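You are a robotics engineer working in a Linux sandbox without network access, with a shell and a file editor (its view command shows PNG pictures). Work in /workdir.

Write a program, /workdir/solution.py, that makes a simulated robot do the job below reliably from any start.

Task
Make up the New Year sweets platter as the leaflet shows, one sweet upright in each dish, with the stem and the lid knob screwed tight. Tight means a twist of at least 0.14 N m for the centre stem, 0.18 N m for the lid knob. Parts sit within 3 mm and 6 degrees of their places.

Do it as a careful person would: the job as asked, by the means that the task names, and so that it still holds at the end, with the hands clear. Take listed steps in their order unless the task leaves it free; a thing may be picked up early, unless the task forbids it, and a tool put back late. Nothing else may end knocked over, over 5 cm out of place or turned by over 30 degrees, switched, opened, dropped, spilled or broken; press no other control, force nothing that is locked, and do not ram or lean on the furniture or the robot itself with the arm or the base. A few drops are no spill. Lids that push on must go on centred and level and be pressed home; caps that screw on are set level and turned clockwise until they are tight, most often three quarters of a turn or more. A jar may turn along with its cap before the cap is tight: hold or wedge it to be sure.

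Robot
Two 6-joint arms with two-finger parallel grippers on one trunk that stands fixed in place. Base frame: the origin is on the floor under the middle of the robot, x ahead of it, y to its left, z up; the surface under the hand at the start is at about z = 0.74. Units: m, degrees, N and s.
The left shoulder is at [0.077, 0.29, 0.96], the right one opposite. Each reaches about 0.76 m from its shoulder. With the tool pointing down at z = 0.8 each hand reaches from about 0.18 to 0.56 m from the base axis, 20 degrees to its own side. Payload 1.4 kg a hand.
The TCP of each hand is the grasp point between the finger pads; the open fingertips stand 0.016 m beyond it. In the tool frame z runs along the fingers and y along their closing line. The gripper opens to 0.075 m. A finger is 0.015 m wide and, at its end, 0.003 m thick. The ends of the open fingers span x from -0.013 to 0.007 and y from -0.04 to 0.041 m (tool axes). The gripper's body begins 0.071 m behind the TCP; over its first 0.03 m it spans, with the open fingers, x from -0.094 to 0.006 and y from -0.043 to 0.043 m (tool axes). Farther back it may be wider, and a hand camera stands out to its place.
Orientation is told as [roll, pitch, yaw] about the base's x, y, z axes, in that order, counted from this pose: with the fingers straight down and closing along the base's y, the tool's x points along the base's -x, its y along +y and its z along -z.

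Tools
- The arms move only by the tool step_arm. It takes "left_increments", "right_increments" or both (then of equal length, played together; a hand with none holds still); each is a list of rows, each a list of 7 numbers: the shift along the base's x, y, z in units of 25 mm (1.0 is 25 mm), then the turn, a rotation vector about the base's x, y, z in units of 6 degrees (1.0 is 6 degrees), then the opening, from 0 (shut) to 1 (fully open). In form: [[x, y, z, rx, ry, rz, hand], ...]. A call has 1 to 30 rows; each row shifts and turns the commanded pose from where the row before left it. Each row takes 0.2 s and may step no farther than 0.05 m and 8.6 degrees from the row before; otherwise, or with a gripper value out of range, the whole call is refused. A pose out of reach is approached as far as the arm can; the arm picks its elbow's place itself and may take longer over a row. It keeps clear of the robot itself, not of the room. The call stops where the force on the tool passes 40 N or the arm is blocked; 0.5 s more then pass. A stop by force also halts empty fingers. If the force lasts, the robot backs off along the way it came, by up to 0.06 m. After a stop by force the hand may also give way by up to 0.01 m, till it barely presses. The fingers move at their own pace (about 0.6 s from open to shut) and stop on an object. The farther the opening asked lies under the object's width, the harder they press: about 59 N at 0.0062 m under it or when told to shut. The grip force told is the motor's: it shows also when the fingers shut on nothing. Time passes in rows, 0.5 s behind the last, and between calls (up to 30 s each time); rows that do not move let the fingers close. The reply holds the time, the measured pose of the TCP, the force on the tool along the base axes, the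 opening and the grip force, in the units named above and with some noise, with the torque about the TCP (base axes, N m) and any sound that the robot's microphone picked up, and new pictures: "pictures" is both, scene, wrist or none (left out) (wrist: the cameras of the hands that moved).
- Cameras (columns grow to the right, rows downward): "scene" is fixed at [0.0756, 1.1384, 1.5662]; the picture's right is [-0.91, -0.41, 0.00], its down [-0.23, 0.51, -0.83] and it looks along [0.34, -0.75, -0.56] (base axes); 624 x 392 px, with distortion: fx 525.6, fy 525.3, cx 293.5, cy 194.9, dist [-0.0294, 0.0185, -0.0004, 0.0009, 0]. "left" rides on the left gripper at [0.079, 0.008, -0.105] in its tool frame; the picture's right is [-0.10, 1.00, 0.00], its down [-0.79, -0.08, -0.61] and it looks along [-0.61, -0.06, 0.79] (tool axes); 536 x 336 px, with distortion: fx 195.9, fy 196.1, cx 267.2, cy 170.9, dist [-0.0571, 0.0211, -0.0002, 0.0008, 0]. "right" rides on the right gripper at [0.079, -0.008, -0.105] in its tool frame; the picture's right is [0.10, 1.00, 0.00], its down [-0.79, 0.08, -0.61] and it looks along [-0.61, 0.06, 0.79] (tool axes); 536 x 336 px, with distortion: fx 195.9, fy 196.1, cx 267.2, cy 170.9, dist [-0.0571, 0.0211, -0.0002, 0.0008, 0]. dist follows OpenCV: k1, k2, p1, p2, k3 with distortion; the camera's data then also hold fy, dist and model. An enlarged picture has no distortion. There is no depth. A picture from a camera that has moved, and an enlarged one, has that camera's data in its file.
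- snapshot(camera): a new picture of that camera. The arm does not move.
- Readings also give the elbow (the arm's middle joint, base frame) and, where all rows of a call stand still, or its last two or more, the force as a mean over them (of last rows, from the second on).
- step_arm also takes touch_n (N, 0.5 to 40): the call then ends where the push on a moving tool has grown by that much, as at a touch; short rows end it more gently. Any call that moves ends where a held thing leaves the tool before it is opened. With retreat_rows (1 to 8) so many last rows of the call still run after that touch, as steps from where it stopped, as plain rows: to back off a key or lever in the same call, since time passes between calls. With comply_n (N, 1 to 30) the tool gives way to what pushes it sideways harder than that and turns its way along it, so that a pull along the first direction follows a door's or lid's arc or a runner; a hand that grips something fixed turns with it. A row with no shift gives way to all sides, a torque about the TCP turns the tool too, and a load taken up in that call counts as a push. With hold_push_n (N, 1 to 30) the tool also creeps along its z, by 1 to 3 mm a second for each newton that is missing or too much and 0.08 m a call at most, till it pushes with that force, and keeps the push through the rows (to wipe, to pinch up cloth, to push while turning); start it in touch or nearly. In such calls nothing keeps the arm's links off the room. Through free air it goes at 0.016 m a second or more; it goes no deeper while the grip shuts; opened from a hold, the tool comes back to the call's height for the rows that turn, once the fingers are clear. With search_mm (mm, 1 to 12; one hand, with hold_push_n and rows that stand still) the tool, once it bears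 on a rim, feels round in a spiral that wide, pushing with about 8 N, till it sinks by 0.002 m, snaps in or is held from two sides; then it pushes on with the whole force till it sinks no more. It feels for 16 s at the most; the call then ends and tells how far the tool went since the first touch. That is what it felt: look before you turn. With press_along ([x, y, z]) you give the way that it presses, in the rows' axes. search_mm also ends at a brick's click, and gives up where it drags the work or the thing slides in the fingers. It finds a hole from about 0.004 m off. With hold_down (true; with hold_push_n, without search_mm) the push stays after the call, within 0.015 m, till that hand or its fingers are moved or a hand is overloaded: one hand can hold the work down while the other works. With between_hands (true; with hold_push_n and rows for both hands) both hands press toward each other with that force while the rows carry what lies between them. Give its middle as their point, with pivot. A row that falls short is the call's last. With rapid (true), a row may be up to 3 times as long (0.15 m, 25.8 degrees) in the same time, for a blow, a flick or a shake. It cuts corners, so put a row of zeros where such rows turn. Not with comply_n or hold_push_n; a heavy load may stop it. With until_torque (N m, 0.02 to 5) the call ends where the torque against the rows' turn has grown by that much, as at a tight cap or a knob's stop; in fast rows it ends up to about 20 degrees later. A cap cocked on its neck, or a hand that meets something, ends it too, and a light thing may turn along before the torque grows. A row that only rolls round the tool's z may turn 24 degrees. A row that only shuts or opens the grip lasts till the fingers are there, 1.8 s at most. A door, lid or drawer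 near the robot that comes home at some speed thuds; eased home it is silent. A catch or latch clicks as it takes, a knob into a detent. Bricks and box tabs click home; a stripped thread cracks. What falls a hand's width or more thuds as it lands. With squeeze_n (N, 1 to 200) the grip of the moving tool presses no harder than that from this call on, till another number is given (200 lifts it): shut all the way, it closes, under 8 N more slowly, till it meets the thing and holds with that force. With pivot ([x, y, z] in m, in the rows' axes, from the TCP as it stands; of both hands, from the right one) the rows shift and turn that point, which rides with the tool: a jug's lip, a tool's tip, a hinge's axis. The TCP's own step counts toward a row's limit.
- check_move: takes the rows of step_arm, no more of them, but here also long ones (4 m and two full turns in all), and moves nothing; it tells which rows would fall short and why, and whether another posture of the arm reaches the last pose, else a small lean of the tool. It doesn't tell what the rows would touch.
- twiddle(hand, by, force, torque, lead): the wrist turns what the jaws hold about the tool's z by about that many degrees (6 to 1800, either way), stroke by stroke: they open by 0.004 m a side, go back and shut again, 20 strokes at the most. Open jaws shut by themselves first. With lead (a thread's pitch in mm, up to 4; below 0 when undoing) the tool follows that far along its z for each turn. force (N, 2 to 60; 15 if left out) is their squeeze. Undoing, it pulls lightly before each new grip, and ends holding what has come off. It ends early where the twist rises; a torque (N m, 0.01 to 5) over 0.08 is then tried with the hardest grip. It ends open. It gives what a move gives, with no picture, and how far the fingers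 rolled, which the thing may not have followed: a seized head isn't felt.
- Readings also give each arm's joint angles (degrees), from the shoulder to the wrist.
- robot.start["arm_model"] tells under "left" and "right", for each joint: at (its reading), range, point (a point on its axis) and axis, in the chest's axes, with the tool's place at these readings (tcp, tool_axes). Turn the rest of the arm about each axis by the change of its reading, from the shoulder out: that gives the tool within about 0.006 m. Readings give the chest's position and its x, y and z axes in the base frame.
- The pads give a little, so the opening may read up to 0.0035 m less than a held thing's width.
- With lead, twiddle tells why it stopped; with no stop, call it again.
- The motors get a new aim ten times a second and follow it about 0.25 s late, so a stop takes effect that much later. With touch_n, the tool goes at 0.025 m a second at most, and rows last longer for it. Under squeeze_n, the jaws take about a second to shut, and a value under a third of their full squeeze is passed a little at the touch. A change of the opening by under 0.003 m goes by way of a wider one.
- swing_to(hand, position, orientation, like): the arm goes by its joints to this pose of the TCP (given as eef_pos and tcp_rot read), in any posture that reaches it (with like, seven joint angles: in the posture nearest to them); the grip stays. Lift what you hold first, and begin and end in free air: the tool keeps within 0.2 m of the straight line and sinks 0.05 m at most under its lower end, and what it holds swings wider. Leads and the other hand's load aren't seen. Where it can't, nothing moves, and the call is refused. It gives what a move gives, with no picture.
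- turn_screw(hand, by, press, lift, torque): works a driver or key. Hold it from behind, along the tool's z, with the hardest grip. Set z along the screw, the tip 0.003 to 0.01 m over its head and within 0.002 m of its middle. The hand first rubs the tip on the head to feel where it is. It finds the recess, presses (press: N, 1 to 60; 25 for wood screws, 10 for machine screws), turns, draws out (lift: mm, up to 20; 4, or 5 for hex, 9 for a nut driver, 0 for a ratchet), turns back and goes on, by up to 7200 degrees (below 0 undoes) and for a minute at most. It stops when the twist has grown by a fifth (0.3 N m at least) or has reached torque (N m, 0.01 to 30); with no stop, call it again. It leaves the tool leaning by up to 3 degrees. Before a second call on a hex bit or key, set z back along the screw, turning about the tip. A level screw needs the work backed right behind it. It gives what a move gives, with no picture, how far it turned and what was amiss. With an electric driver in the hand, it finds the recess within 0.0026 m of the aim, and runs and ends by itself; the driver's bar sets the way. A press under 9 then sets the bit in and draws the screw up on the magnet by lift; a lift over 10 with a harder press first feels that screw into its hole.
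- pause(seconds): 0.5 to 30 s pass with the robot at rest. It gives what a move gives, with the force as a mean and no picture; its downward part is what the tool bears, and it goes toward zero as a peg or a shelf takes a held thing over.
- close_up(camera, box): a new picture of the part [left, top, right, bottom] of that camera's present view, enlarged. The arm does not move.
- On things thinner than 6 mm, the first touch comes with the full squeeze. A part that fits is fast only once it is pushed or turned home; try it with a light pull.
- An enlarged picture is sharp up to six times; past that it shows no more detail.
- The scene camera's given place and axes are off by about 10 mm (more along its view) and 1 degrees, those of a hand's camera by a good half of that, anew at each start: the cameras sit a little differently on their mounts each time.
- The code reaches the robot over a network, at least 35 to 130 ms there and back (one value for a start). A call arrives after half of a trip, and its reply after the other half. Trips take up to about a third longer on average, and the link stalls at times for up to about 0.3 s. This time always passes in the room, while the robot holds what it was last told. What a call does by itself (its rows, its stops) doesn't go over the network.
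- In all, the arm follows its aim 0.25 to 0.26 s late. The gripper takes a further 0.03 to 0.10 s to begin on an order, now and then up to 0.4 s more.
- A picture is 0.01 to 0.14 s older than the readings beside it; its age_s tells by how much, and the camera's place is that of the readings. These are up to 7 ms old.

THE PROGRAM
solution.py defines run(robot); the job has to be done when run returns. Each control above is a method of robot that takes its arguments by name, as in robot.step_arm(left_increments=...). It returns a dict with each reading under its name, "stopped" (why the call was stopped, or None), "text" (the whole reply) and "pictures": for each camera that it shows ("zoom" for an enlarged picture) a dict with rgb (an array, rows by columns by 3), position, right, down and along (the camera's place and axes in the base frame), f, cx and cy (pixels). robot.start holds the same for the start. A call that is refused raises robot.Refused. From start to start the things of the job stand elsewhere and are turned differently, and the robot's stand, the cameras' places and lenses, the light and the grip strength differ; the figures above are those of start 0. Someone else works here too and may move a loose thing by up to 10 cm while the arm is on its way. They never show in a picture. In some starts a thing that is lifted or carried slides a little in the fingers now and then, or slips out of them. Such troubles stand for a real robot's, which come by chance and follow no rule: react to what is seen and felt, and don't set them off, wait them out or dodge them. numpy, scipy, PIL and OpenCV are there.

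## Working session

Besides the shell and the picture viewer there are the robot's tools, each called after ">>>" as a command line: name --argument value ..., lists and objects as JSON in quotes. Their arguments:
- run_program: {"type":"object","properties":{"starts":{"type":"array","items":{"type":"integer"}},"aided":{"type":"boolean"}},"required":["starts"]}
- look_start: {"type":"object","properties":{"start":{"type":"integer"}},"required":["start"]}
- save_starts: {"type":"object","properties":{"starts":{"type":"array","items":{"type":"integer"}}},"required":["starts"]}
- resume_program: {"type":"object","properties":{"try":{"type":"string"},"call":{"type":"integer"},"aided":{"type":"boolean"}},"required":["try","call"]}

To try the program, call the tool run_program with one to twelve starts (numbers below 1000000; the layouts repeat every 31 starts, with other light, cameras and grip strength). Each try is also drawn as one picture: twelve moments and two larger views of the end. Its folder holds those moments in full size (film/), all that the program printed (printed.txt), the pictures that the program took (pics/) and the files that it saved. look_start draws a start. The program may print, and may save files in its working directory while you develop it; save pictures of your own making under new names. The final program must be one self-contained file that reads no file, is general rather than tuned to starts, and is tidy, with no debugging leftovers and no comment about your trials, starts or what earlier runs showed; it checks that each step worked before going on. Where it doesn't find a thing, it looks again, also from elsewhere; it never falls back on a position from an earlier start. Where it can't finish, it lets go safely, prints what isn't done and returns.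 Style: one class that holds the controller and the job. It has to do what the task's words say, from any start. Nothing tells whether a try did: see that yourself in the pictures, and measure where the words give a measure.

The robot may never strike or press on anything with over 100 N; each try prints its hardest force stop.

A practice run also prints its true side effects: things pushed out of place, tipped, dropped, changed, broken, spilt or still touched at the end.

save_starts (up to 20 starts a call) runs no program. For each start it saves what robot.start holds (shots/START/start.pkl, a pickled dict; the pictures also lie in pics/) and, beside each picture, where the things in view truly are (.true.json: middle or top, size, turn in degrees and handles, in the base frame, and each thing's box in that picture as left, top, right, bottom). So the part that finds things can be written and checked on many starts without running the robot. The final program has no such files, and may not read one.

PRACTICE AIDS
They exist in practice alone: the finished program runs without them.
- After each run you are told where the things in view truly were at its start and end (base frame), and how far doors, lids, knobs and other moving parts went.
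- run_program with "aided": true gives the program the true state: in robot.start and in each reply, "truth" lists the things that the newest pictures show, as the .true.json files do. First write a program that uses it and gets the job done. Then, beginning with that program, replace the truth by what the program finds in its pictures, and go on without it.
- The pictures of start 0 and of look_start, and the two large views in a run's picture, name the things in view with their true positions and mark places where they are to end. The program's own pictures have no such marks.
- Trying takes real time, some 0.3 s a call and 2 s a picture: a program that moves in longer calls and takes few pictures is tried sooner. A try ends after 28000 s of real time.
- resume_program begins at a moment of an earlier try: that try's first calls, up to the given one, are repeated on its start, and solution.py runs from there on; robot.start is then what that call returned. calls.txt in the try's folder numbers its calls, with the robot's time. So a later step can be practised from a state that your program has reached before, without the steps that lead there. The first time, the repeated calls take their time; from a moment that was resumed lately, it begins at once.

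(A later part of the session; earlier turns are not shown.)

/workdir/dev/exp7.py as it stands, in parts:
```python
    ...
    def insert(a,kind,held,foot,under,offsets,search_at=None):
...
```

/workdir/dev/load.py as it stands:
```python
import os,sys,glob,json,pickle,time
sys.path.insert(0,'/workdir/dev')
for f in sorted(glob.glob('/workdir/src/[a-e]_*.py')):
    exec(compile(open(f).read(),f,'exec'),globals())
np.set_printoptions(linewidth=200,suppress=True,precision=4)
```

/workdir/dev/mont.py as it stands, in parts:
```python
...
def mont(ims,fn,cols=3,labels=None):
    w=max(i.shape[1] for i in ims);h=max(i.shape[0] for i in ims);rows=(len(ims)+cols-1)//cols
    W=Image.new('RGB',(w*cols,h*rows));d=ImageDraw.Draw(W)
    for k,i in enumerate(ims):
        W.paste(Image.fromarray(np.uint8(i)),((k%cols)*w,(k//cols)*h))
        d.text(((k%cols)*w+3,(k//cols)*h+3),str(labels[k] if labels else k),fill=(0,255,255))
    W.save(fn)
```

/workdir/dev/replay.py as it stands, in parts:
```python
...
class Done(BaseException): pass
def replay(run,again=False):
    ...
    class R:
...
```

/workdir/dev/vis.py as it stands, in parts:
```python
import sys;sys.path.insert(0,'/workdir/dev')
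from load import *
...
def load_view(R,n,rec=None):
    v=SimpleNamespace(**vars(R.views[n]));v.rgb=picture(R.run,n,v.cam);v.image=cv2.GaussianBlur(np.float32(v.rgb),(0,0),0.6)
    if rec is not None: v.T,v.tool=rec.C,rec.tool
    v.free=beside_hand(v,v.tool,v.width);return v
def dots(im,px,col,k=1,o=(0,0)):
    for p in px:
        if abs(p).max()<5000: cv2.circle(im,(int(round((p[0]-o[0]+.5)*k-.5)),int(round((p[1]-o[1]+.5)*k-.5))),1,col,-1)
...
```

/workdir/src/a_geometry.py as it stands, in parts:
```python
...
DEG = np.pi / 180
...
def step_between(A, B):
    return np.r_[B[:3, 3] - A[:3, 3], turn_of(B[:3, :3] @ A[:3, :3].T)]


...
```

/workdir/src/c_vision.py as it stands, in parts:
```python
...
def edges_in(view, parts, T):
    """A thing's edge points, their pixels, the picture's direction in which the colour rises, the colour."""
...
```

```bash
cd /workdir && for s in 8; do grep -v -E "trim|nod|clasp" runs/017_start$s/out.txt | cut -c1-190 | sed -n 24,200p; done
```

```text
  38   67.2  == draw_platter
  38   67.2  carry right jelly#8 [362.7 -42.6 0.0 y45] to [360.0 -125.0 0.0 y30] spot strain 0.10 tilt 10 at [-4.  0.]
  40  101.2    look_after -> jelly [364.5 -42.4 0.0 y45] err mm [-3.5  6.6] z 0.0 yaw 0.0 tilt est 0.0 true 0
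  44  108.2   pick -> F [0.4, 0.5, -0.7] M [0.01, 0.04, 0.02] w 0.0428
  46  110.7   check_hold change [ 0.8  0.4  0.6 -0.  -0.   0. ] err mm [-1.8  7. ] z -0.4 yaw 0.0 tilt est 0.5 true 0
  53  120.8  == draw_platter
  53  120.8  carry left jelly#9 [371.6 165.6 0.0 y-30] to [375.0 190.0 0.0 y-15] spot strain 0.11 tilt 10 at [-4.  0.]
  56  130.6    look_after -> jelly [373.9 164.6 0.0 y-30] err mm [-7.1  8.6] z 0.0 yaw 0.0 tilt est 0.0 true 0
  61  138.7   pick -> F [-2.9, 1.3, -0.2] M [-0.04, -0.03, 0.01] w 0.0435
  63  141.1   check_hold change [ 0.5 -0.3  0.7 -0.  -0.  -0. ] err mm [-7.8  8.7] z 0.6 yaw 0.0 tilt est 0.3 true 0
  70  151.1  == draw_platter
  70  151.1  carry left ingot#12 [370.3 86.3 0.0 y52] to [450.0 220.0 0.0 y0] spot strain 0.26 tilt 10 at [-4.  0.]
  72  155.6    look_after -> ingot [369.2 89.0 0.0 y52] err mm [-6.8 10. ] z 0.0 yaw 1.9 tilt est 0.0 true 0
  76  162.6   pick -> F [0.0, -0.5, -1.0] M [-0.05, -0.03, 0.02] w 0.0308
  78  166.8   check_hold change [ 2.   0.   0.8  0.  -0.  -1. ] err mm [-6.6 10.7] z 0.0 yaw 0.5 tilt est 0.7 true 1
  85  177.1  == draw_platter
  85  177.1  drag [549.2 72.2 0.0 y1] to [430.0 30.0 0.0 y1]
  87  182.4    look_after -> platter [548.6 71.6 0.0 y1] err mm [-6.4 11.6] z 0.0 yaw 1.3 tilt est 0.0 true 0
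  93  191.4   pick -> F [-3.2, 2.6, -0.1] M [0.1, -0.03, -0.08] w 0.0083
  98  201.5   recognise -> platter True [435.9 35.8 0.0 y4] err mm [-7.1  7.8] z 0.0 yaw 1.1 tilt est 0.0 true 0
  98  201.5  drag -> [435.9 35.8 0.0 y4]err mm [-7.1  7.8] z 0.0 yaw 1.1 tilt est 0.0 true 0
  98  201.5  == draw_platter
  98  201.5  == advance stem
  98  201.5  carry right stem#1 [659.3 -105.6 0.0 y15] to [435.9 35.8 11.5 y49] seat strain 0.54 tilt 45 at [-8.  0.]
 101  213.2    look_after -> stem [660.6 -109.1 0.0 y15] err mm [-1.4  7.9] z 0.0 yaw 0.0 tilt est 0.0 true 0
 106  221.1   pick -> F [-1.0, -0.2, 0.3] M [-0.02, -0.02, -0.01] w 0.0237
 108  224.9   look_after -> platter [436.8 34.9 0.0 y4] err mm [-6.2  6.9] z 0.0 yaw 1.0 tilt est 0.0 true 0
 109  224.9   check_hold change [-0.2  0.1  1.5  0.  -0.   0. ] err mm [-4.8  7.6] z 0.0 yaw 0.0 tilt est 1.3 true 1
 116  234.1   look_after -> stem [435.9 35.6 16.5 y49] err mm [-7.7  7.4] z 0.5 yaw 0.0 tilt est 1.1 true 0
 116  234.1  == advance stem
 116  234.1  screw_down stem
 119  244.8   look_after -> platter [438.4 40.5 0.0 y4] err mm [-4.6 12.5] z 0.0 yaw 1.3 tilt est 0.0 true 0
 236  501.9      !! stop: stopped in row 10 (left hand): the torque grew by the amount asked; the commanded pose is now the measured one
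 252  517.2   tighten -> True q6 -17.5 F [-2.6, 0.0, 6.5] M [0.06, 0.09, 0.44] w 0.0223
 256  521.7   look_after -> stem [432.3 38.0 12.9 y47] err mm [-6.3  9. ] z 0.9 yaw 0.0 tilt est 0.7 true 0
 256  521.7  == advance stem
 256  521.7  == advance cream
 256  521.7  carry left cream#2 [393.6 282.3 0.0 y63] to [497.6 40.2 6.0 y2] seat strain 0.45 tilt 20 at [ -6. -30.]
 258  527.2    look_after -> cream [392.4 283.0 0.0 y63] err mm [-11.6  10. ] z 0.0 yaw 0.7 tilt est 0.0 true 0
 263  534.9   pick -> F [0.4, -0.3, 0.3] M [-0.02, 0.0, -0.04] w 0.0020
 265  540.4   look_after -> platter [434.9 41.0 0.0 y2] err mm [-4.1 12. ] z 0.0 yaw 0.8 tilt est 0.0 true 0
 266  540.4   check_hold change [ 0.7 -0.9  0.  -0.2  0.6  0. ] err mm [-5.2 12.3] z 2.3 yaw 1.0 tilt est 1.2 true 1
 276  552.8   look_after -> cream [499.2 42.9 6.0 y2] err mm [-7.6 11.9] z 0.0 yaw 0.9 tilt est 1.0 true 0
 276  552.8  == advance cream
 276  552.8  carry left cream#3 [525.1 294.6 0.0 y176] to [396.7 95.6 6.0 y122] seat strain 0.35 tilt 10 at [41.  4.]
 278  558.4    look_after -> cream [526.6 294.8 0.0 y176] err mm [-11.4  11.8] z 0.0 yaw 1.2 tilt est 0.0 true 0
 284  567.1   pick -> F [0.8, 0.3, -0.5] M [0.04, 0.06, -0.01] w 0.0029
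 286  572.5   look_after -> platter [433.3 40.8 0.0 y2] err mm [-5.7 11.8] z 0.0 yaw 1.2 tilt est 0.0 true 0
 287  572.5   check_hold change [-1.   0.5  1.1  0.2  0.3 -1.7] err mm [-7.  10.3] z 0.4 yaw 1.7 tilt est 0.5 true 0
 294  581.7   look_after -> cream [395.9 96.1 6.2 y122] err mm [-6.9  9.2] z 0.2 yaw 1.3 tilt est 0.7 true 0
 294  581.7  PRINT Trying again: the cream dish doesn't sit in its place.
 294  581.7  recover 
 297  586.2  == advance cream
 297  586.2  carry left cream#3 [395.9 96.1 6.2 y122] to [398.2 95.0 6.0 y122] seat strain 0.31 tilt 20 at [41.  6.]
 299  588.5    look_after -> cream [395.7 96.2 6.7 y122] err mm [-7.3  9.3] z 0.7 yaw 1.0 tilt est 0.5 true 0
 305  597.5   pick -> F [-0.3, -0.6, -0.3] M [0.02, 0.02, 0.04] w 0.0032
 307  600.0   look_after -> platter [433.7 39.9 0.0 y2] err mm [-5.3 10.9] z 0.0 yaw 1.3 tilt est 0.0 true 0
 308  600.0   check_hold change [ 0.4  1.7  0.3  0.8 -0.6 -1.4] err mm [-7.8  9.9] z 1.0 yaw 1.1 tilt est 0.9 true 1
 316  610.4   look_after -> cream [396.1 96.4 6.1 y122] err mm [-7.8  9.5] z 0.1 yaw 0.7 tilt est 0.6 true 0
 316  610.4  == advance cream
 316  610.4  carry left cream#4 [641.0 356.6 0.0 y-88] to [402.5 -18.6 6.0 y-118] seat strain 0.30 tilt 30 at [41. -7.]
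 318  614.4    look_after -> cream [642.9 354.8 0.0 y-89] err mm [-11.1  11.8] z 0.0 yaw 0.2 tilt est 0.0 true 0
 322  621.3   pick -> F [-4.8, -0.4, 0.0] M [0.02, 0.01, 0.01] w 0.0032
 324  627.3   look_after -> platter [433.8 41.0 0.0 y2] err mm [-5.2 12. ] z 0.0 yaw 1.0 tilt est 0.0 true 0
 325  627.3   check_hold change [-2.1 -0.1  2.  -0.4 -0.2  2.4] err mm [-4.7  9.9] z 0.1 yaw 0.6 tilt est 0.7 true 0
 332  636.6   look_after -> cream [400.5 -18.9 5.4 y-118] err mm [-6.4  9.1] z -0.6 yaw 0.6 tilt est 0.5 true 0
 332  636.6  == advance cream
 332  636.6  == advance green
 332  636.6  carry left green#5 [375.0 426.8 0.0 y-1] to [461.4 97.0 6.0 y61] seat strain 0.53 tilt 0 at [41.  3.]
 334  643.3    look_after -> green [375.5 425.4 0.0 y-1] err mm [-14.5   9.4] z 0.0 yaw 1.1 tilt est 0.0 true 0
 343  655.0   pick -> F [-1.9, 0.2, -0.1] M [-0.01, -0.06, -0.04] w 0.0033
 345  660.2   look_after -> platter [434.4 43.0 0.0 y3] err mm [-4.6 14. ] z 0.0 yaw 1.7 tilt est 0.0 true 0
 346  660.2   check_hold change [-0.4  2.7  3.3 -3.9 -1.4  0.4] err mm [-6.8 15.5] z 5.0 yaw 0.8 tilt est 3.8 true 1
 390  717.5      !! stop: stopped in row 1 (left hand): the force on the tool passed its limit at 40 N (the readings are from after the stop); the commanded pose is now the mea
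 390  717.5  PRINT Trying again: stopped in row 1 (left hand): the force on the tool passed its limit at 40 N (the readings are from after the stop); the commanded pose is now the measured o
 390  717.5  recover 
 392  722.5   check_hold change [-2.  -3.9 -2.8  3.3 -2.   0.8] err mm [-13.9   7.6] z 2.0 yaw 0.6 tilt est 2.7 true 3
 407  738.5  == advance green
 407  738.5  carry left green#5 [375.0 426.8 0.0 y-1] to [464.5 101.2 6.0 y63] seat strain 0.53 tilt 0 at [41.  3.]
 409  741.5  PRINT Trying again: the green dish is not where it was.
 409  741.5  recover 
 412  746.0      !! stop: stopped in row 7 (left hand): the force on the tool passed its limit at 40 N (the readings are from after the stop); the commanded pose is now the mea
 412  746.0  PRINT Trying again: stopped in row 7 (left hand): the force on the tool passed its limit at 40 N (the readings are from after the stop); the commanded pose is now the measured o
 412  746.0  recover 
 417  755.3  recognise -> green True [465.6 360.9 0.0 y-56] err mm [-13.4   7.9] z 0.0 yaw 0.5 tilt est 0.0 true 0
 417  755.3  == advance green
 417  755.3  carry left green#6 [504.1 436.7 0.0 y-140] to [464.5 101.2 6.0 y63] seat strain 0.74 tilt 10 at [ 39. -20.]
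 419  761.0    look_after -> green [502.5 441.0 0.0 y-140] err mm [-16.5  13. ] z 0.0 yaw 1.2 tilt est 0.0 true 0
 433  786.2  PRINT Trying again: the fingers don't get down to the green dish.
 433  786.2  recover 
 436  790.7  == advance green
 436  790.7  carry left green#6 [502.5 441.0 0.0 y-140] to [464.5 101.2 6.0 y63] seat strain 0.74 tilt 10 at [ 39. -20.]
 438  793.7  PRINT Trying again: the green dish is not where it was.
 438  793.7  PRINT CAPPED
 438  793.7  end; cpu 88
```

```bash
cd /workdir && cat dev/mont.py; ls runs/017_start*/replay.pkl; (python3 dev/replay.py 017_start4 017_start0 > tmp/r1.txt 2>&1 &  python3 dev/replay.py 017_start8 017_start12 > tmp/r2.txt 2>&1; wait); cat tmp/r1.txt tmp/r2.txt
```

```text
import numpy as np
from PIL import Image, ImageDraw
def mont(ims,fn,cols=3,labels=None):
    w=max(i.shape[1] for i in ims);h=max(i.shape[0] for i in ims);rows=(len(ims)+cols-1)//cols
    W=Image.new('RGB',(w*cols,h*rows));d=ImageDraw.Draw(W)
    for k,i in enumerate(ims):
        W.paste(Image.fromarray(np.uint8(i)),((k%cols)*w,(k//cols)*h))
        d.text(((k%cols)*w+3,(k//cols)*h+3),str(labels[k] if labels else k),fill=(0,255,255))
    W.save(fn)
017_start4 548
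017_start0 489
017_start8 488
017_start12 633ls: cannot access 'runs/017_start*/replay.pkl': No such file or directory
```

```bash
cd /workdir && cat > tmp/s1.py <<'E'
import sys;sys.path.insert(0,'/workdir/dev')
from vis import *
run=sys.argv[1];R=replay(run);ims=[];lab=[]
for n in map(int,sys.argv[2:]):
    recs=[r for r in R.rec if r.n==n and r.at==n]
    v=load_view(R,n,recs[-1]);k=1.0 if v.cam=='zoom' else 1.0
    im=v.rgb.copy();sc=640/im.shape[1] if v.cam=='zoom' else 2.0
    im=cv2.resize(im,None,fx=sc,fy=sc,interpolation=cv2.INTER_CUBIC)
    for r in recs:
        v.T=r.C
        if r.T is None: print(n,r.kind,'None');continue
        _,px,_,_=edges_in(v,r.parts,r.T);dots(im,px,(0,255,255),sc)
        print(n,r.kind,r.caller,'match %.2f shown %.2f'%(r.match,r.shown),(step_between(r.guess,r.T)/np.repeat([1e-3,DEG],3)).round(1))
    if v.cam!='zoom': im=im[100:620,216:856]
    ims.append(im[:520]);lab.append(n)
mont(ims,'tmp/o.png',2,lab)
E
python3 tmp/s1.py 017_start4 361 687 869 870 878 581
```

```text
361 platter sightings match 0.77 shown 0.43 [ 1.6  0.7 -0.1 -0.   0.2  2.6]
361 jelly sightings match 0.91 shown 0.52 [ 3.4 -0.2  0.5 -0.  -0.  -0. ]
361 jelly None
361 ingot sightings match 0.81 shown 0.44 [-5.5  3.4  2.9 -0.  -0.  -6.6]
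361 knob None
687 green check_hold match 0.87 shown 0.66 [ 0.9 -7.  -0.6  0.8  0.8  7.2]
869 platter sightings match 0.79 shown 0.33 [ 2.  -1.3  2.2  0.3 -0.4  0.8]
869 jelly None
869 jelly None
869 ingot sightings match 0.89 shown 1.00 [ 4.7  2.6  0.8 -0.  -0.  -2.4]
869 knob None
870 green check_hold match 0.90 shown 0.65 [ 6.2  4.6 -0.6  1.5 -0.7  1.9]
878 platter sightings match 0.83 shown 0.43 [-4.9 -4.1 -0.5  0.3 -0.3 -0.6]
878 jelly None
878 jelly None
878 ingot sightings match 0.96 shown 1.00 [-4.8 -3.  -2.3 -0.  -0.  -0.8]
878 knob None
878 green look_after match 1.00 shown 0.92 [-3.6 -5.5 -1.   0.2 -0.2  0.2]
581 platter sightings match 0.78 shown 0.43 [-0.2  0.6  0.1  0.   0.1  0.5]
581 jelly sightings match 0.89 shown 0.50 [-1.1  0.9  0.6 -0.   0.  -0. ]
581 jelly None
581 ingot sightings match 0.93 shown 0.37 [ 0.9  1.2 -0.1  0.  -0.   4.9]
581 knob None
```

View /workdir/tmp/o.png

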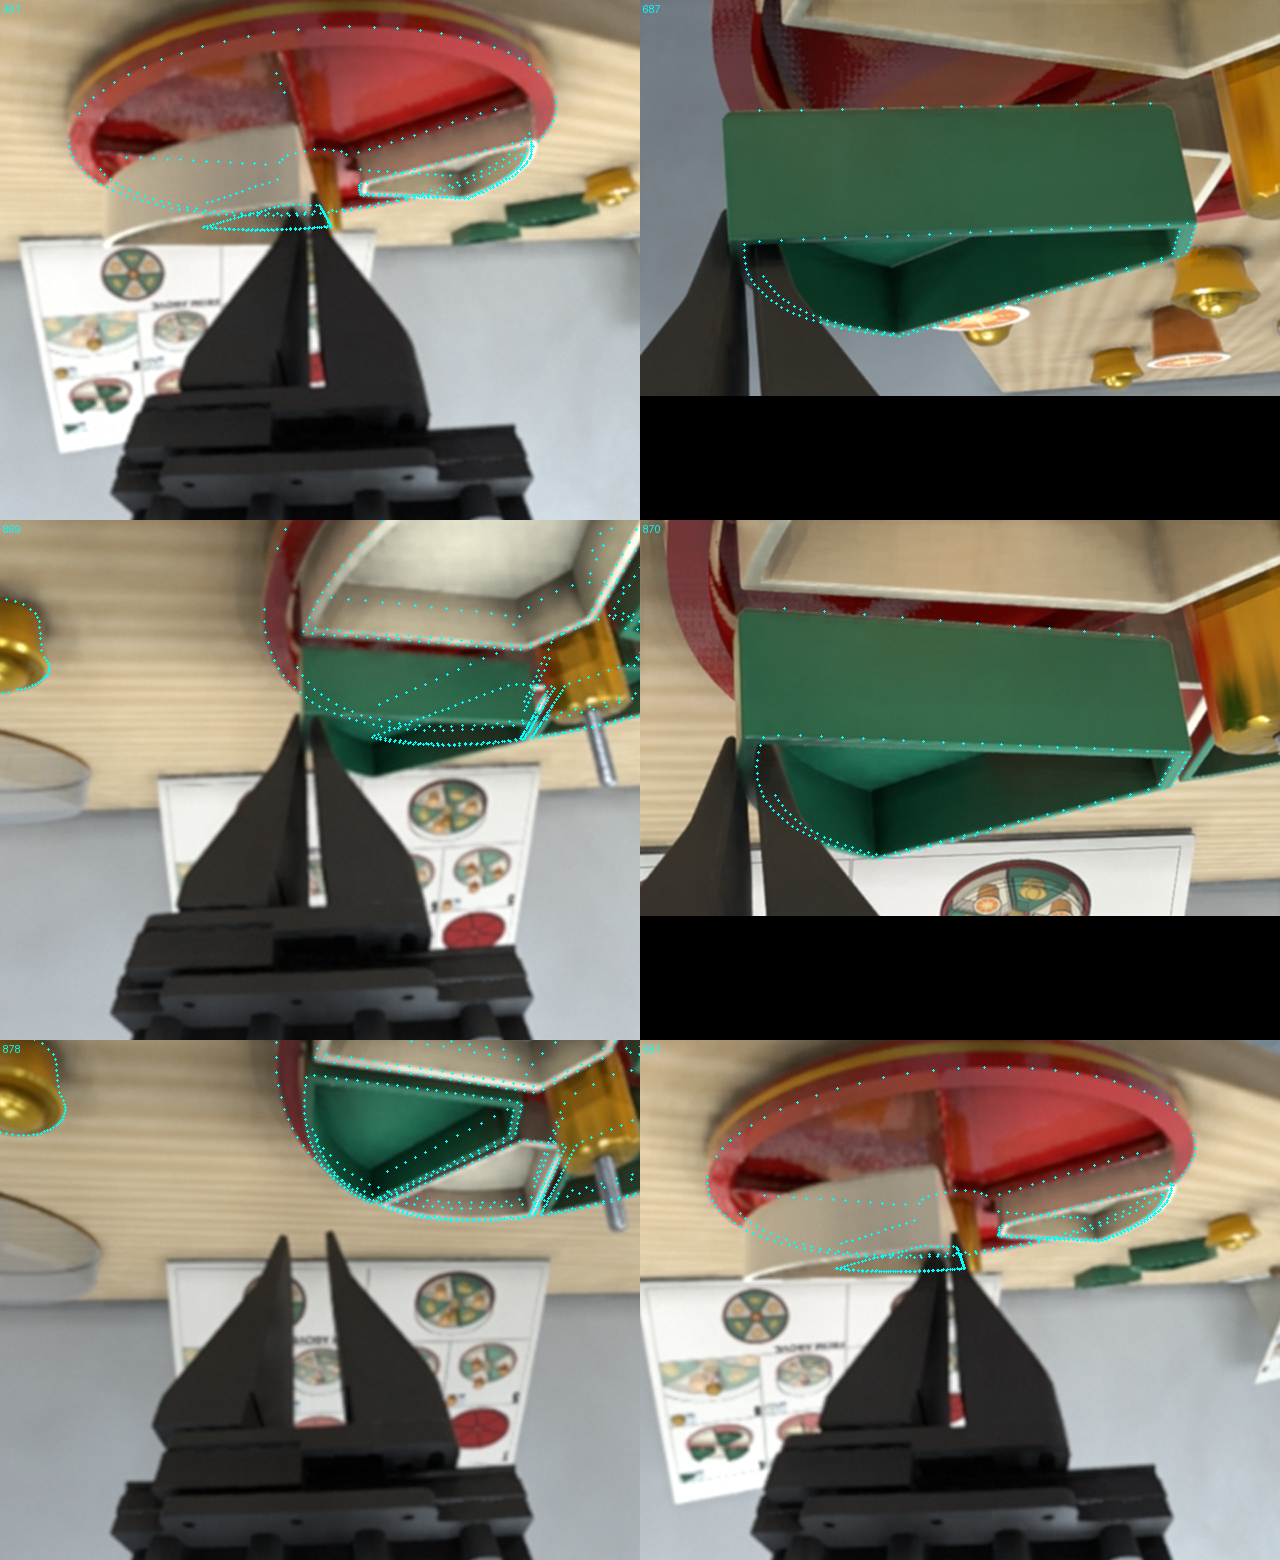

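```bash
cd /workdir && cat dev/exp7.py | cut -c1-220; for r in 013_start12 013_start3; do head -c 3500 runs/$r/out.txt; echo; echo ----; done
```

```text
def at(x,y,h,yaw,tilt=0): return pose([x,y,0.74+h],tool_axes(yaw*DEG,tilt*DEG))
def main(j,robot):
    tr={}
    for t in robot.start['truth']: tr.setdefault(t['name'],[]).append(t)
    px,py,_=tr['round platter'][0]['centre'];st=px;pyaw=tr['round platter'][0]['yaw']+90
    for s in SIDES: j.arms[s].errors=np.array(CAL[px][s])
    L,R=j.arms['left'],j.arms['right']
    def pick(a,T,w,sq=25,up=0.06):
        a.opening=w/0.075
        j.glide(a,raised(T,0.07),0.035);j.glide(a,raised(T,0.03));h=j.settle(a,raised(T,0.03),0.001,3);j.glide(a,T,0.008);j.say(a,'down',(len(h),(step_between(T,j.tool(a))[:3]*1e3).round(1)))
        j.grip(a,0,sq);j.grip(a,0);j.say(a,'shut');g=j.tool(a)
        if up: j.glide(a,raised(T,up),0.012)
        return g
    def insert(a,kind,held,foot,under,offsets,search_at=None):
        T=pose(foot,(j.tool(a)@held)[:3,:3]);T[:3,:3]=rz(heading(T))
        T=pose(foot,rz(yaw0-np.arctan2(-j.tool(a)[1,0],-j.tool(a)[0,0]))@T[:3,:3])
        j.glide(a,raised(T,0.03)@inverse(held));j.glide(a,raised(T,0.015)@inverse(held),0.008)
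        v,r=look(j,a,np.vstack([ring(0.125,0.016)+[px,py,0.74],[foot+0.08*UP]]))
        f=fit(v,'platter',pose([px,py,0.74],rz(pyaw*DEG)),[.004]*3+[.01,.01,.1],0.004)
        print('  platter',f.T[:3,3].round(4),round(f.match,2))
        v,r=look(j,a,np.vstack([ring(0.03,-0.035),ring(0.03,0.07)])+(j.tool(a)@held)[:3,3])
        h=fit(v,kind,v.tool@held,[.002,.002,.0007,.02,.02,.001],0.003)
        print('  held',(step_between(v.tool@held,h.T)*1e3).round(1),round(h.match,2),h.T[:3,3].round(4),[(t['centre'],t['foot_top_z'],t['tilt']) for t in r.get('truth',[]) if t['name'].endswith(kind)])
        held=inverse(v.tool)@h.T;goal=np.r_[f.T[:2,3],foot[2]]
        if under=='stem':
            s=fit(v,'lid',pose([*goal[:2],0.7557]),[.002,.002,.0005,.005,.005,.001],0.003);print('  boss',s.T[:3,3].round(4),round(s.match,2))
        for off in offsets:
            T[:3,3]=goal+np.r_[off,0]
            j.glide(a,raised(T,0.012)@inverse(held),0.008) if off is not offsets[0] else None
            j.glide(a,raised(T,0.004)@inverse(held),0.004)
            if search_at is not None and off is search_at:
                r=j.take(robot.step_arm(right_increments=[[0,0,0,0,0,0,0]]*5,hold_push_n=5,search_mm=6,press_along=[0,0,-1]),'search');a.aim=read_pose(r,a.side);j.say(a,'search');P=(j.tool(a)@held)[:3,3]
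            else:
                print('  trim',trim(j,a,held,T[:3,3]))
                P=sink(j,a,held,(j.tool(a)@held)[2,3]-goal[2]+0.008)
            j.say(a,'sunk',(off,((P-goal)*1e3).round(1)))
            if P[2]<goal[2]-0.0035: break
        T[:3,3]=goal-[0,0,0.012 if kind!='lid' else 0.034];j.glide(a,T@inverse(held),0.003);j.say(a,'deep',(((j.tool(a)@held)[:3,3]-goal)*1e3).round(1))
        return goal
    def strokes(a,name,centre,h,tilt,n,sq,press=3):
        def q_at(y,dz=0): return readings_for(a.side,pose([*centre[:2],0.74+h+dz],tool_axes(yaw0+y*DEG,tilt*DEG)),a.errors)
        a.opening=0.042/0.075
        j.glide(a,pose([*centre[:2],0.74+h+0.01],tool_axes(yaw0,tilt*DEG)),0.01);j.follow(a,[q_at(y) for y in np.linspace(0,45,8)[1:]])
        tight=0
        for k in range(n):
            j.grip(a,0,sq);j.say(a,'shut')
            path=[q_at(y) for y in np.linspace(45,-45,16)[1:]];before=[a.q]+path
            aims=[q+friction_lag(a.side,q)*np.clip((q-b)/(0.1*DEG),-1,1)*[1,0,0,1,1,1]+pushed(a,q,press) for q,b in zip(path,before)]
            r=j.send(a,aims,tag='stroke',until_torque=0.15);j.say(a,'stroke %d'%k,((joints_at(a.side,a.aim)-a.q)/DEG).round(1).tolist()+[round(a.q[5]/DEG,1)])
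            j.truth(a,name);t=[t for t in j.log[-1]['r']['truth'] if t['name']=='round platter'];print('   platter',[(x['centre'],x['yaw']) for x in t])
            if r['stopped']:
                tight+=1
                if tight==1: break
            j.grip(a,0.042)
            j.follow(a,[q_at(y) for y in np.linspace(-45,45,13)[1:]])
        j.grip(a,0,200)
        q0=a.q;e=np.eye(6)[5]*np.sign(q_at(-10)[5]-q_at(0)[5])
        for k in range(0,9):
            j.send(a,[q0+pushed(a,q0,press+5)+e*k*0.6*DEG]*2,tag='tighten');j.say(a,'tighten',((joints_at(a.side,a.aim)-a.q)/DEG).round(2).tolist()+[round((a.q-q0)[5]/DEG,2)])
            if abs(j.last[a.side+'_ft_torque'][2])>0.42: break
        j.truth(a,name);j.send(a,[a.q]);j.grip(a,0.05);j.glide(a,raised(j.tool(a),0.08),0.012)
    j.glide(L,at(0.25,0.35,0.22,20),0.035)
    if px==0.447:
        sx,sy=0.679,-0.304;g=pick(R,at(sx,sy,0.028,0,36),0.06);lid=(0.465,-0.365);knob=(0.304,-0.416)
    else:
        g=pose([px,py,0.74],rz(242*DEG))@pose([0.115,0,0.023],tool_axes(90*DEG,0));pick(R,g,0.024,30,0)
        g[:2,3]+=[-0.015,-0.06];j.glide(R,g,0.008);j.grip(R,0.024);j.glide(R,raised(g,0.1),0.012);t=j.truth(R,'round platter');px,py=t['centre'][:2];pyaw=t['yaw']+90
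        sx,sy=0.45,-0.213;lid=(0.544,-0.369);knob=(0.352,-0.391);g=pick(R,at(sx,sy,0.031,10,15),0.05)
    yaw0=np.arctan2(py+0.3,px-0.06)
    held=inverse(g)@pose([sx,sy,0.74]);held[1,3]=0
    offs=[np.array(o)*1e-3 for o in ([[0,2.5],[2.0,0],[0,0],[1,1],[-1,-1]] if st==0.447 else [[0,3.],[0,0],[1,1],[-1,-1]])]
    goal=insert(R,'stem',held,np.array([px,py,0.764]),None,offs,None if st==0.447 else offs[0])
    j.grip(R,0.045);j.truth(R,'centre stem')
    strokes(R,'centre stem',goal,0.042,15,18,12)
    g=pick(R,at(*lid,0.041+0.016,0,20),0.05,40,0.085);held=inverse(g)@pose([*lid,0.74]);held[1,3]=0
    goal=insert(R,'lid',held,np.array([px,py,0.74+0.0795-0.038]),None,[np.zeros(2)])
    j.grip(R,0.05);j.glide(R,raised(j.tool(R),0.06),0.012);j.truth(R,'platter lid')
    j.glide(R,at(*knob,0.10,-10,15),0.035);knob=j.truth(R,'lid knob')['centre'][:2]
    j.glide(R,at(*knob,0.05,-10,15),0.035);knob=j.truth(R,'lid knob')['centre'][:2]
    g=pick(R,at(*knob,0.004+0.015,-10,20),0.045,25,0.11);held=inverse(g)@pose([*knob,0.74]);held[1,3]=0
    goal=insert(R,'knob',held,np.array([px,py,0.74+0.0795]),'stem',[np.array(o)*1e-3 for o in ([0,0],[1,1],[-1,-1])])
    j.grip(R,0.045);j.truth(R,'lid knob')
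    strokes(R,'lid knob',goal,0.067+0.021,20,18,12)
down t 11.8 p [427.2 -78.7 772.2] F [-3.8, -2.0, 3.7] M [-0.02, -0.06, -0.06] w 0.0236 0.1  (3, array([-3.8, -1.2,  9.2]))
shut t 14.3 p [428.5 -77.3 772.3] F [0.1, 1.0, -0.4] M [-0.02, 0.04, -0.01] w 0.0 13.8  
   truth round platter [0.485, 0.024, 0.752] -88.0 0 [0.74, 0.764] {}
down t 30.3 p [ 448.9 -211.9  771.1] F [-1.1, 0.6, -0.7] M [-0.01, -0.01, -0.03] w 0.0501 0.0  (3, array([-1.1,  1.1,  0.1]))
shut t 32.8 p [ 448.9 -211.9  771.1] F [-0.2, -0.3, 0.0] M [-0.02, -0.03, 0.01] w 0.0228 23.0  
  platter [0.4882 0.0245 0.742 ] 0.93
  held [ 1.4  1.6  0.5  6.  15.8  0. ] 0.83 [0.485  0.0236 0.7776] [([0.482, 0.023, 0.809], [0.775, 0.844], 1)]
search t 48.7 p [486.2  23.8 788.1] F [-1.2, -1.1, 2.8] M [0.1, -0.02, 0.04] w 0.0228 23.1 stopped in row 5 (right hand): it sank and bears again, or is held from two sides; the commanded pose is now the measured one 
   > the right tool went since the first touch: [0.001, 0.0019, -0.008]
   > stopped in row 5 (right hand): it sank and bears again, or is held from two sides; the commanded pose is now the measured one
sunk t 48.7 p [486.2  23.8 788.1] F [-1.2, -1.1, 2.8] M [0.1, -0.02, 0.04] w 0.0228 23.1 stopped in row 5 (right hand): it sank and bears again, or is held from two sides; the commanded pose is now the measured one (array([0.   , 0.003]), array([ 0.4,  1.3, -6.5]))
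   > the right tool went since the first touch: [0.001, 0.0019, -0.008]
   > stopped in row 5 (right hand): it sank and bears again, or is held from two sides; the commanded pose is now the measured one
deep t 50.4 p [485.3  23.3 786.3] F [-1.9, -3.0, 1.7] M [-0.01, 0.09, 0.05] w 0.0228 22.9  [-0.3  1.  -8.3]
   truth centre stem [0.485, 0.024, 0.79] -119.0 0 [0.756, 0.824] {}
shut t 57.7 p [485.4  23.6 772.4] F [-5.5, -3.6, -0.1] M [-0.04, -0.16, -0.04] w 0.0231 9.1  
stroke 0 t 62.1 p [481.9  24.9 771.7] F [-7.6, -6.0, -0.4] M [0.18, -0.09, 0.09] w 0.0231 9.3  [-0.1, 0.8, -0.9, 2.3, 1.5, 1.0, np.float64(44.3)]
   truth centre stem [0.484, 0.023, 0.79] 151.0 0 [0.756, 0.824] {}
   platter [([0.484, 0.023, 0.752], -88.0)]
shut t 68.5 p [485.7  25.1 778.6] F [-3.7, -2.8, 0.5] M [0.03, -0.05, -0.04] w 0.0271 0.0  
stroke 1 t 73.3 p [484.6  24.8 777.2] F [-6.6, -5.5, 0.6] M [0.02, 0.12, 0.07] w 0.0228 9.0  [-0.1, 1.6, -1.4, 2.9, 1.2, 2.3, np.float64(43.0)]
   truth centre stem [0.484, 0.023, 0.79] 61.0 0 [0.756, 0.824] {}
   platter [([0.484, 0.023, 0.752], -88.0)]
shut t 79.7 p [487.2  26.3 780.8] F [0.2, 0.0, 0.4] M [-0.04, 0.02, -0.02] w 0.0282 0.0  
stroke 2 t 84.9 p [485.4  24.8 778.1] F [-6.6, -5.4, 0.8] M [0.1, 0.11, 0.1] w 0.0229 14.3  [-0.1, 1.5, -0.9, 2.6, 1.1, 2.2, np.float64(43.2)]
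   truth centre stem [0.484, 0.023, 0.789] -29.0 0 [0.755, 0.823] {}
   platter [([0.484, 0.023, 0.752], -88.0)]
shut t 91.3 p [487.1  26.  782. ] F [1.4, 1.5, 0.0] M [0.0, 0.01, 0.04] w 0.0267 0.1  
stroke 3 t 95.4 p [485.4  24.8 779.5] F [-6.8, -6.4, 2.2] M [0.04, 0.07, 0.05] w 0.0228 9.6  [-0.1, 1.8, -1.1, 2.7, 1.0, 2.1, np.float64(43.2)]
   truth centre stem [0.484, 0.023, 0.789] -119.0 0 [0.755, 0.823] {}
   platter [([0.484, 0.023, 0.752], -88.0)]
shut t 101.7 p [486.1  25.1 781.2] F [2.5, 1.5, -0.6] M [-0.07, 0.02, 0.02] w 0.0272 0.0  
stroke 4 t 107.0 p [484.2  25.1 778.4] F [-6.6, -6.1, 0.4] M [0.21, -0.04, 0.08] w 0.0231 8.9  [-0.1, 1.4, -0.6, 1.9, 1.1, 1.0, np.float64(44.3)]
   truth centre stem [0.484, 0.023, 0.789] 151.0 0 [0.755, 0.823] {}
   platter [([0.484, 0.023, 0.752], -88.0)]
shut t 113.3 p [485.5  24.4 779.4] F [0
----
down t 14.9 p [ 675.5 -305.1  765.8] F [-5.1, -0.3, 0.2] M [-0.01, 0.03, 0.04] w 0.06 0.1  (3, array([-3.5, -1.1, -2.2]))
shut t 17.5 p [ 675.6 -305.1  765.8] F [2.4, 1.1, -0.3] M [0.03, 0.03, 0.06] w 0.0224 21.2  
  platter [ 0.4473 -0.0313  0.7408] 0.9
  held [-2.4 -1.7 -0.6 23.5 -4.1 -0. ] 0.71 [ 0.439  -0.0366  0.7741] [([0.441, -0.035, 0.805], [0.771, 0.84], 1)]
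  trim [[1.7, 3.3, 1.7], [1.0, 1.0, 2.6], [1.0, 1.0, 2.6], [0.7, 0.8, 2.8], [0.8, 0.8, 2.8], [0.8, 0.8, 2.8], [0.5, 0.5, 2.9], [0.5, 0.5, 2.9]]
sunk t 39.5 p [446.9 -28.9 791.4] F [-3.2, -3.5, 6.7] M [-0.07, 0.08, -0.01] w 0.0225 21.4  (array([0.    , 0.0025]), array([-0.2,  2.2,  0.9]))
  trim [[3.8, 0.7, 0.4], [2.6, 0.4, 0.8], [2.5, 0.6, 0.8], [2.4, 0.6, 0.5], [2.4, 0.6, 0.4], [2.4, 0.6, 0.4], [2.4, 0.6, 0.4], [2.4, 0.6, 0.4]]
sunk t 53.4 p [445.5 -32.  784.4] F [-0.7, -1.2, 2.3] M [0.22, 0.25, 0.08] w 0.0227 22.5  (array([0.002, 0.   ]), array([-1.8, -1.4, -6.1]))
deep t 55.3 p [445.7 -31.9 783.8] F [-3.4, -2.9, 6.8] M [0.12, 0.06, 0.02] w 0.0227 22.2  [-1.5 -1.2 -6.7]
   truth centre stem [0.448, -0.031, 0.79] 147.0 0 [0.756, 0.824] {}
shut t 63.4 p [445.4 -28.9 781.2] F [0.1, 0.5, -0.5] M [0.01, 0.09, -0.02] w 0.0241 0.5  
stroke 0 t 68.7 p [445.6 -30.2 779.4] F [-4.6, -4.1, 0.6] M [0.08, -0.05, 0.06] w 0.0228 9.2  [-0.2, 1.2, -0.5, 2.5, 0.6, 2.1, np.float64(41.0)]
   truth centre stem [0.447, -0.031, 0.79] 58.0 0 [0.756, 0.824] {}
   platter [([0.447, -0.031, 0.752], -91.0)]
shut t 75.0 p [445.  -30.2 780. ] F [-0.6, 0.4, -0.6] M [0.02, 0.03, 0.01] w 0.0273 0.1  
stroke 1 t 79.9 p [444.3 -30.2 777.7] F [-3.6, -3.6, 0.2] M [-0.03, 0.05, 0.07] w 0.023 8.5  [-0.1, 1.2, -0.9, 2.8, 1.1, 2.3, np.float64(40.8)]
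   truth centre stem [0.446, -0.031, 0.79] -32.0 0 [0.756, 0.824] {}
   platter [([0.446, -0.031, 0.752], -91.0)]
shut t 86.5 p [445.8 -30.1 780.6] F [-0.1, 0.4, 0.9] M [-0.02, 0.04, -0.01] w 0.0274 0.0  
stroke 2 t 91.3 p [444.3 -30.4 778.6] F [-4.7, -3.7, 0.6] M [-0.07, 0.03, 0.09] w 0.0229 10.3  [-0.1, 1.3, -0.9, 2.7, 1.2, 2.5, np.float64(40.6)]
   truth centre stem [0.446, -0.031, 0.789] -122.0 0 [0.755, 0.823] {}
   platter [([0.446, -0.031, 0.752], -91.0)]
shut t 97.8 p [445.9 -30.1 779.9] F [0.3, 1.1, 0.1] M [-0.02, -0.02, 0.05] w 0.0273 0.1  
stroke 3 t 102.7 p [444.1 -30.6 778. ] F [-4.9, -2.5, 0.1] M [-0.11, 0.03, 0.06] w 0.023 10.9  [-0.2, 1.3, -1.0, 2.8, 1.2, 2.4, np.float64(40.7)]
   truth centre stem [0.446, -0.031, 0.789] 148.0 0 [0.755, 0.823] {}
   platter [([0.446, -0.031, 0.752], -91.0)]
shut t 109.1 p [445.4 -30.4 780.3] F [-0.8, 0.3, 0.7] M [-0.01, 0.02, 0.0] w 0.0289 0.1  
stroke 4 t 113.6 p [443.9 -30.2 778.1] F [-4.1, -3.6, 0.0] M [-0.1, -0.03, 0.05] w 0.0226 15.9  [-0.2, 1.2, -0.8, 2.6, 1.3, 2.3, np.float64(40.8)]
   truth centre stem [0.446, -0.031, 0.789] 58.0 0 [0.755, 0.823] {}
   platter [([0.446, -0.031, 0.752], -91.0)]
shut t 119.9 p [446.1 -29.9 781. ] F [-0.9, -0.8, 0.5] M [0.0, 0.0, 0.01] w 0.028 0.1  
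stroke 5 t 125.2 p [444.5 -30.4 779. ] F [-4.6, -2.8, 0.7] M [-0.05, 0.1, 0.07] w 0.023 11.7  [-0.1, 1.3, -0.8, 2.6, 1.2, 2.5, np.float64(40.6)]
   truth centre stem [0.446, -0.031, 0.789] -31.0 0 [0.755, 0.823] {}
   platter [([0.446, -0.031, 0.752], -91.0)]
shut t 132.1 p [445.9 -30.  780.2] F [-1.5, -1.8, 1.0] M [-0.01, -0.02, 0.0] w 0.0291 0.1  
stroke 6 t 136.6 p [444.1 -30.4 778. ] F [-3.9, -3.2, 1.6] M [-0.13, 0.05, 0.05] w 0.0228 14.5  [-0.0, 1.3, -1.0, 3.0, 1.3, 2.6, np.float64(40.5)]
   truth centre stem [0.446, -0.031, 0.788
----
```

```bash
cd /workdir && grep -n "search_mm" runs/01[2-5]*/calls.txt | cut -c1-200 | head; python3 - <<'E'
import pickle,glob
for f in sorted(glob.glob('/workdir/runs/01[2-5]*/log.pkl')):
    D=pickle.load(open(f,'rb'));L=D['log'] if isinstance(D,dict) else D
    for i,l in enumerate(L):
        try: k=l[1]
        except: continue
        if isinstance(k,dict) and 'search_mm' in k:
            print(f,i,{a:b for a,b in k.items() if 'incr' not in a});print(L[i-1][2].get('time'),l[2]['text'][:900]);print()
E
```

```text
/workdir/runs/015_start0/log.pkl 98 {'hold_push_n': 5, 'search_mm': 6, 'press_along': [0, 0, -1]}
208.4 time: 211.7
left_eef_pos: [0.2516, 0.3337, 0.9634]
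left_tcp_rot: [-3.5, -12.2, 14.3]
left_ft_force: [-0.1, -0.6, -0.4]
left_mean force: [-0.39, -0.16, -0.06]
left_ft_torque: [0.0, 0.03, -0.01]
left_grip_width: 0.0533
left_grip_force: 0.0
left_joint angles: [-13.0, -19.0, 0.0, 123.3, 63.5, 86.7, 1.2]
left_elbow: [-0.0038, 0.2852, 1.2104]
right_eef_pos: [0.4367, 0.0289, 0.787]
right_tcp_rot: [2.8, -38.6, 39.6]
right_ft_force: [-1.4, -1.4, 2.8]
right_mean force: [-2.0, -1.07, 4.13]
right_ft_torque: [-0.04, -0.04, 0.02]
right_grip_width: 0.0226
right_grip_force: 22.3
right_joint angles: [40.2, 40.0, 0.0, 103.1, -1.8, 87.5, 0.5]
right_elbow: [0.2042, -0.1795, 1.1606]
right joints allow a turn about the tool's z of: [120.0, -120.0]
the right tool went since the first touch: [0.0015, 0.0016, -0.0079]
chest position: [-0.0001, -0.0001, 0.96]
chest axes: [[1.0, 0.0, 0.0001], [0.0, 1.0, 0.0], [-0.

/workdir/runs/015_start0/log.pkl 123 {'hold_push_n': 5, 'search_mm': 6, 'press_along': [0, 0, -1]}
242.7 time: 260.0
left_eef_pos: [0.2516, 0.3337, 0.9634]
left_tcp_rot: [-3.5, -12.2, 14.3]
left_ft_force: [-0.6, 0.3, 0.1]
left_mean force: [-0.01, -0.04, -0.03]
left_ft_torque: [0.0, -0.01, -0.02]
left_grip_width: 0.0533
left_grip_force: 0.1
left_joint angles: [-13.0, -19.0, 0.0, 123.3, 63.5, 86.8, 1.2]
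left_elbow: [-0.0038, 0.2852, 1.2104]
right_eef_pos: [0.4314, 0.0206, 0.7943]
right_tcp_rot: [2.8, -23.5, 40.1]
right_ft_force: [3.4, 3.3, 6.2]
right_mean force: [-1.17, -1.09, 6.53]
right_ft_torque: [0.01, 0.04, 0.0]
right_grip_width: 0.0227
right_grip_force: 21.5
right_joint angles: [39.8, 45.8, 0.0, 84.4, 26.3, 87.1, -0.2]
right_elbow: [0.2231, -0.168, 1.1429]
right joints allow a turn about the tool's z of: [120.0, -120.0]
the right tool went since the first touch: [-0.0001, -0.001, -0.0001]
chest position: [-0.0001, -0.0001, 0.96]
chest axes: [[1.0, 0.0, 0.0001], [0.0, 1.0, 0.0], [-0.0001

/workdir/runs/015_start0/log.pkl 136 {'hold_push_n': 5, 'search_mm': 6, 'press_along': [0, 0, -1]}
273.2 time: 290.0
left_eef_pos: [0.2515, 0.3338, 0.9634]
left_tcp_rot: [-3.5, -12.2, 14.3]
left_ft_force: [-1.2, -0.2, 0.6]
left_mean force: [-0.03, -0.03, -0.04]
left_ft_torque: [0.0, 0.0, 0.0]
left_grip_width: 0.0533
left_grip_force: 0.0
left_joint angles: [-13.1, -19.0, 0.0, 123.3, 63.5, 86.8, 1.2]
left_elbow: [-0.0038, 0.2852, 1.2104]
right_eef_pos: [0.4238, 0.0104, 0.7926]
right_tcp_rot: [3.2, -24.0, 39.7]
right_ft_force: [4.1, 3.4, 4.9]
right_mean force: [-0.59, 0.07, 6.99]
right_ft_torque: [0.13, 0.0, 0.07]
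right_grip_width: 0.0227
right_grip_force: 22.0
right_joint angles: [39.4, 43.1, 0.0, 89.8, 23.1, 86.7, -0.3]
right_elbow: [0.2179, -0.1708, 1.1529]
right joints allow a turn about the tool's z of: [120.0, -120.0]
the right tool went since the first touch: [-0.0009, -0.0018, -0.0003]
chest position: [-0.0001, -0.0001, 0.96]
chest axes: [[1.0, 0.0, 0.0001], [0.0, 1.0, 0.0], [-0.0001, 

/workdir/runs/015_start12/log.pkl 96 {'hold_push_n': 5, 'search_mm': 6, 'press_along': [0, 0, -1]}
219.7 time: 237.2
left_eef_pos: [0.2559, 0.338, 0.959]
left_tcp_rot: [1.5, -9.5, 9.0]
left_ft_force: [0.6, 0.4, 0.6]
left_mean force: [0.65, -0.22, -0.1]
left_ft_torque: [0.0, -0.02, 0.01]
left_grip_width: 0.0528
left_grip_force: 0.0
left_joint angles: [-9.6, -15.1, 0.0, 121.6, 64.1, 91.4, -0.6]
left_elbow: [0.0119, 0.2893, 1.214]
right_eef_pos: [0.4198, 0.037, 0.8007]
right_tcp_rot: [1.8, -12.6, 43.4]
right_ft_force: [2.6, 4.8, 8.8]
right_mean force: [-1.52, -1.32, 6.6]
right_ft_torque: [-0.08, 0.08, -0.04]
right_grip_width: 0.0241
right_grip_force: 21.7
right_joint angles: [42.5, 56.2, 0.0, 61.9, 49.4, 88.0, -0.8]
right_elbow: [0.236, -0.1401, 1.1038]
right joints allow a turn about the tool's z of: [120.0, -120.0]
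the right tool went since the first touch: [0.0011, 0.0, -0.0001]
chest position: [-0.0001, 0.0001, 0.9601]
chest axes: [[1.0, 0.0, 0.0002], [0.0, 1.0, 0.0], [-0.0002, 0.0, 1.0]]

/workdir/runs/015_start12/log.pkl 109 {'hold_push_n': 5, 'search_mm': 6, 'press_along': [0, 0, -1]}
251.6 time: 268.5
left_eef_pos: [0.2555, 0.3379, 0.9592]
left_tcp_rot: [1.5, -9.5, 9.0]
left_ft_force: [-0.1, 0.3, -0.7]
left_mean force: [0.56, -0.11, -0.09]
left_ft_torque: [-0.01, -0.04, 0.0]
left_grip_width: 0.0528
left_grip_force: 0.2
left_joint angles: [-9.7, -15.2, 0.0, 121.6, 64.1, 91.4, -0.6]
left_elbow: [0.0121, 0.2889, 1.214]
right_eef_pos: [0.4252, 0.0312, 0.7995]
right_tcp_rot: [8.3, -12.1, 42.0]
right_ft_force: [3.3, 4.4, 8.7]
right_mean force: [-0.94, -1.03, 7.05]
right_ft_torque: [0.0, 0.09, -0.06]
right_grip_width: 0.0241
right_grip_force: 22.1
right_joint angles: [39.4, 57.3, 0.0, 60.3, 50.6, 81.1, -2.5]
right_elbow: [0.2466, -0.144, 1.1041]
right joints allow a turn about the tool's z of: [120.0, -110.0]
the right tool went since the first touch: [0.0012, -0.0004, -0.0001]
chest position: [-0.0001, 0.0001, 0.9601]
chest axes: [[1.0, 0.0, 0.0001], [0.0, 1.0, 0.0], [-0.0001, 0
```

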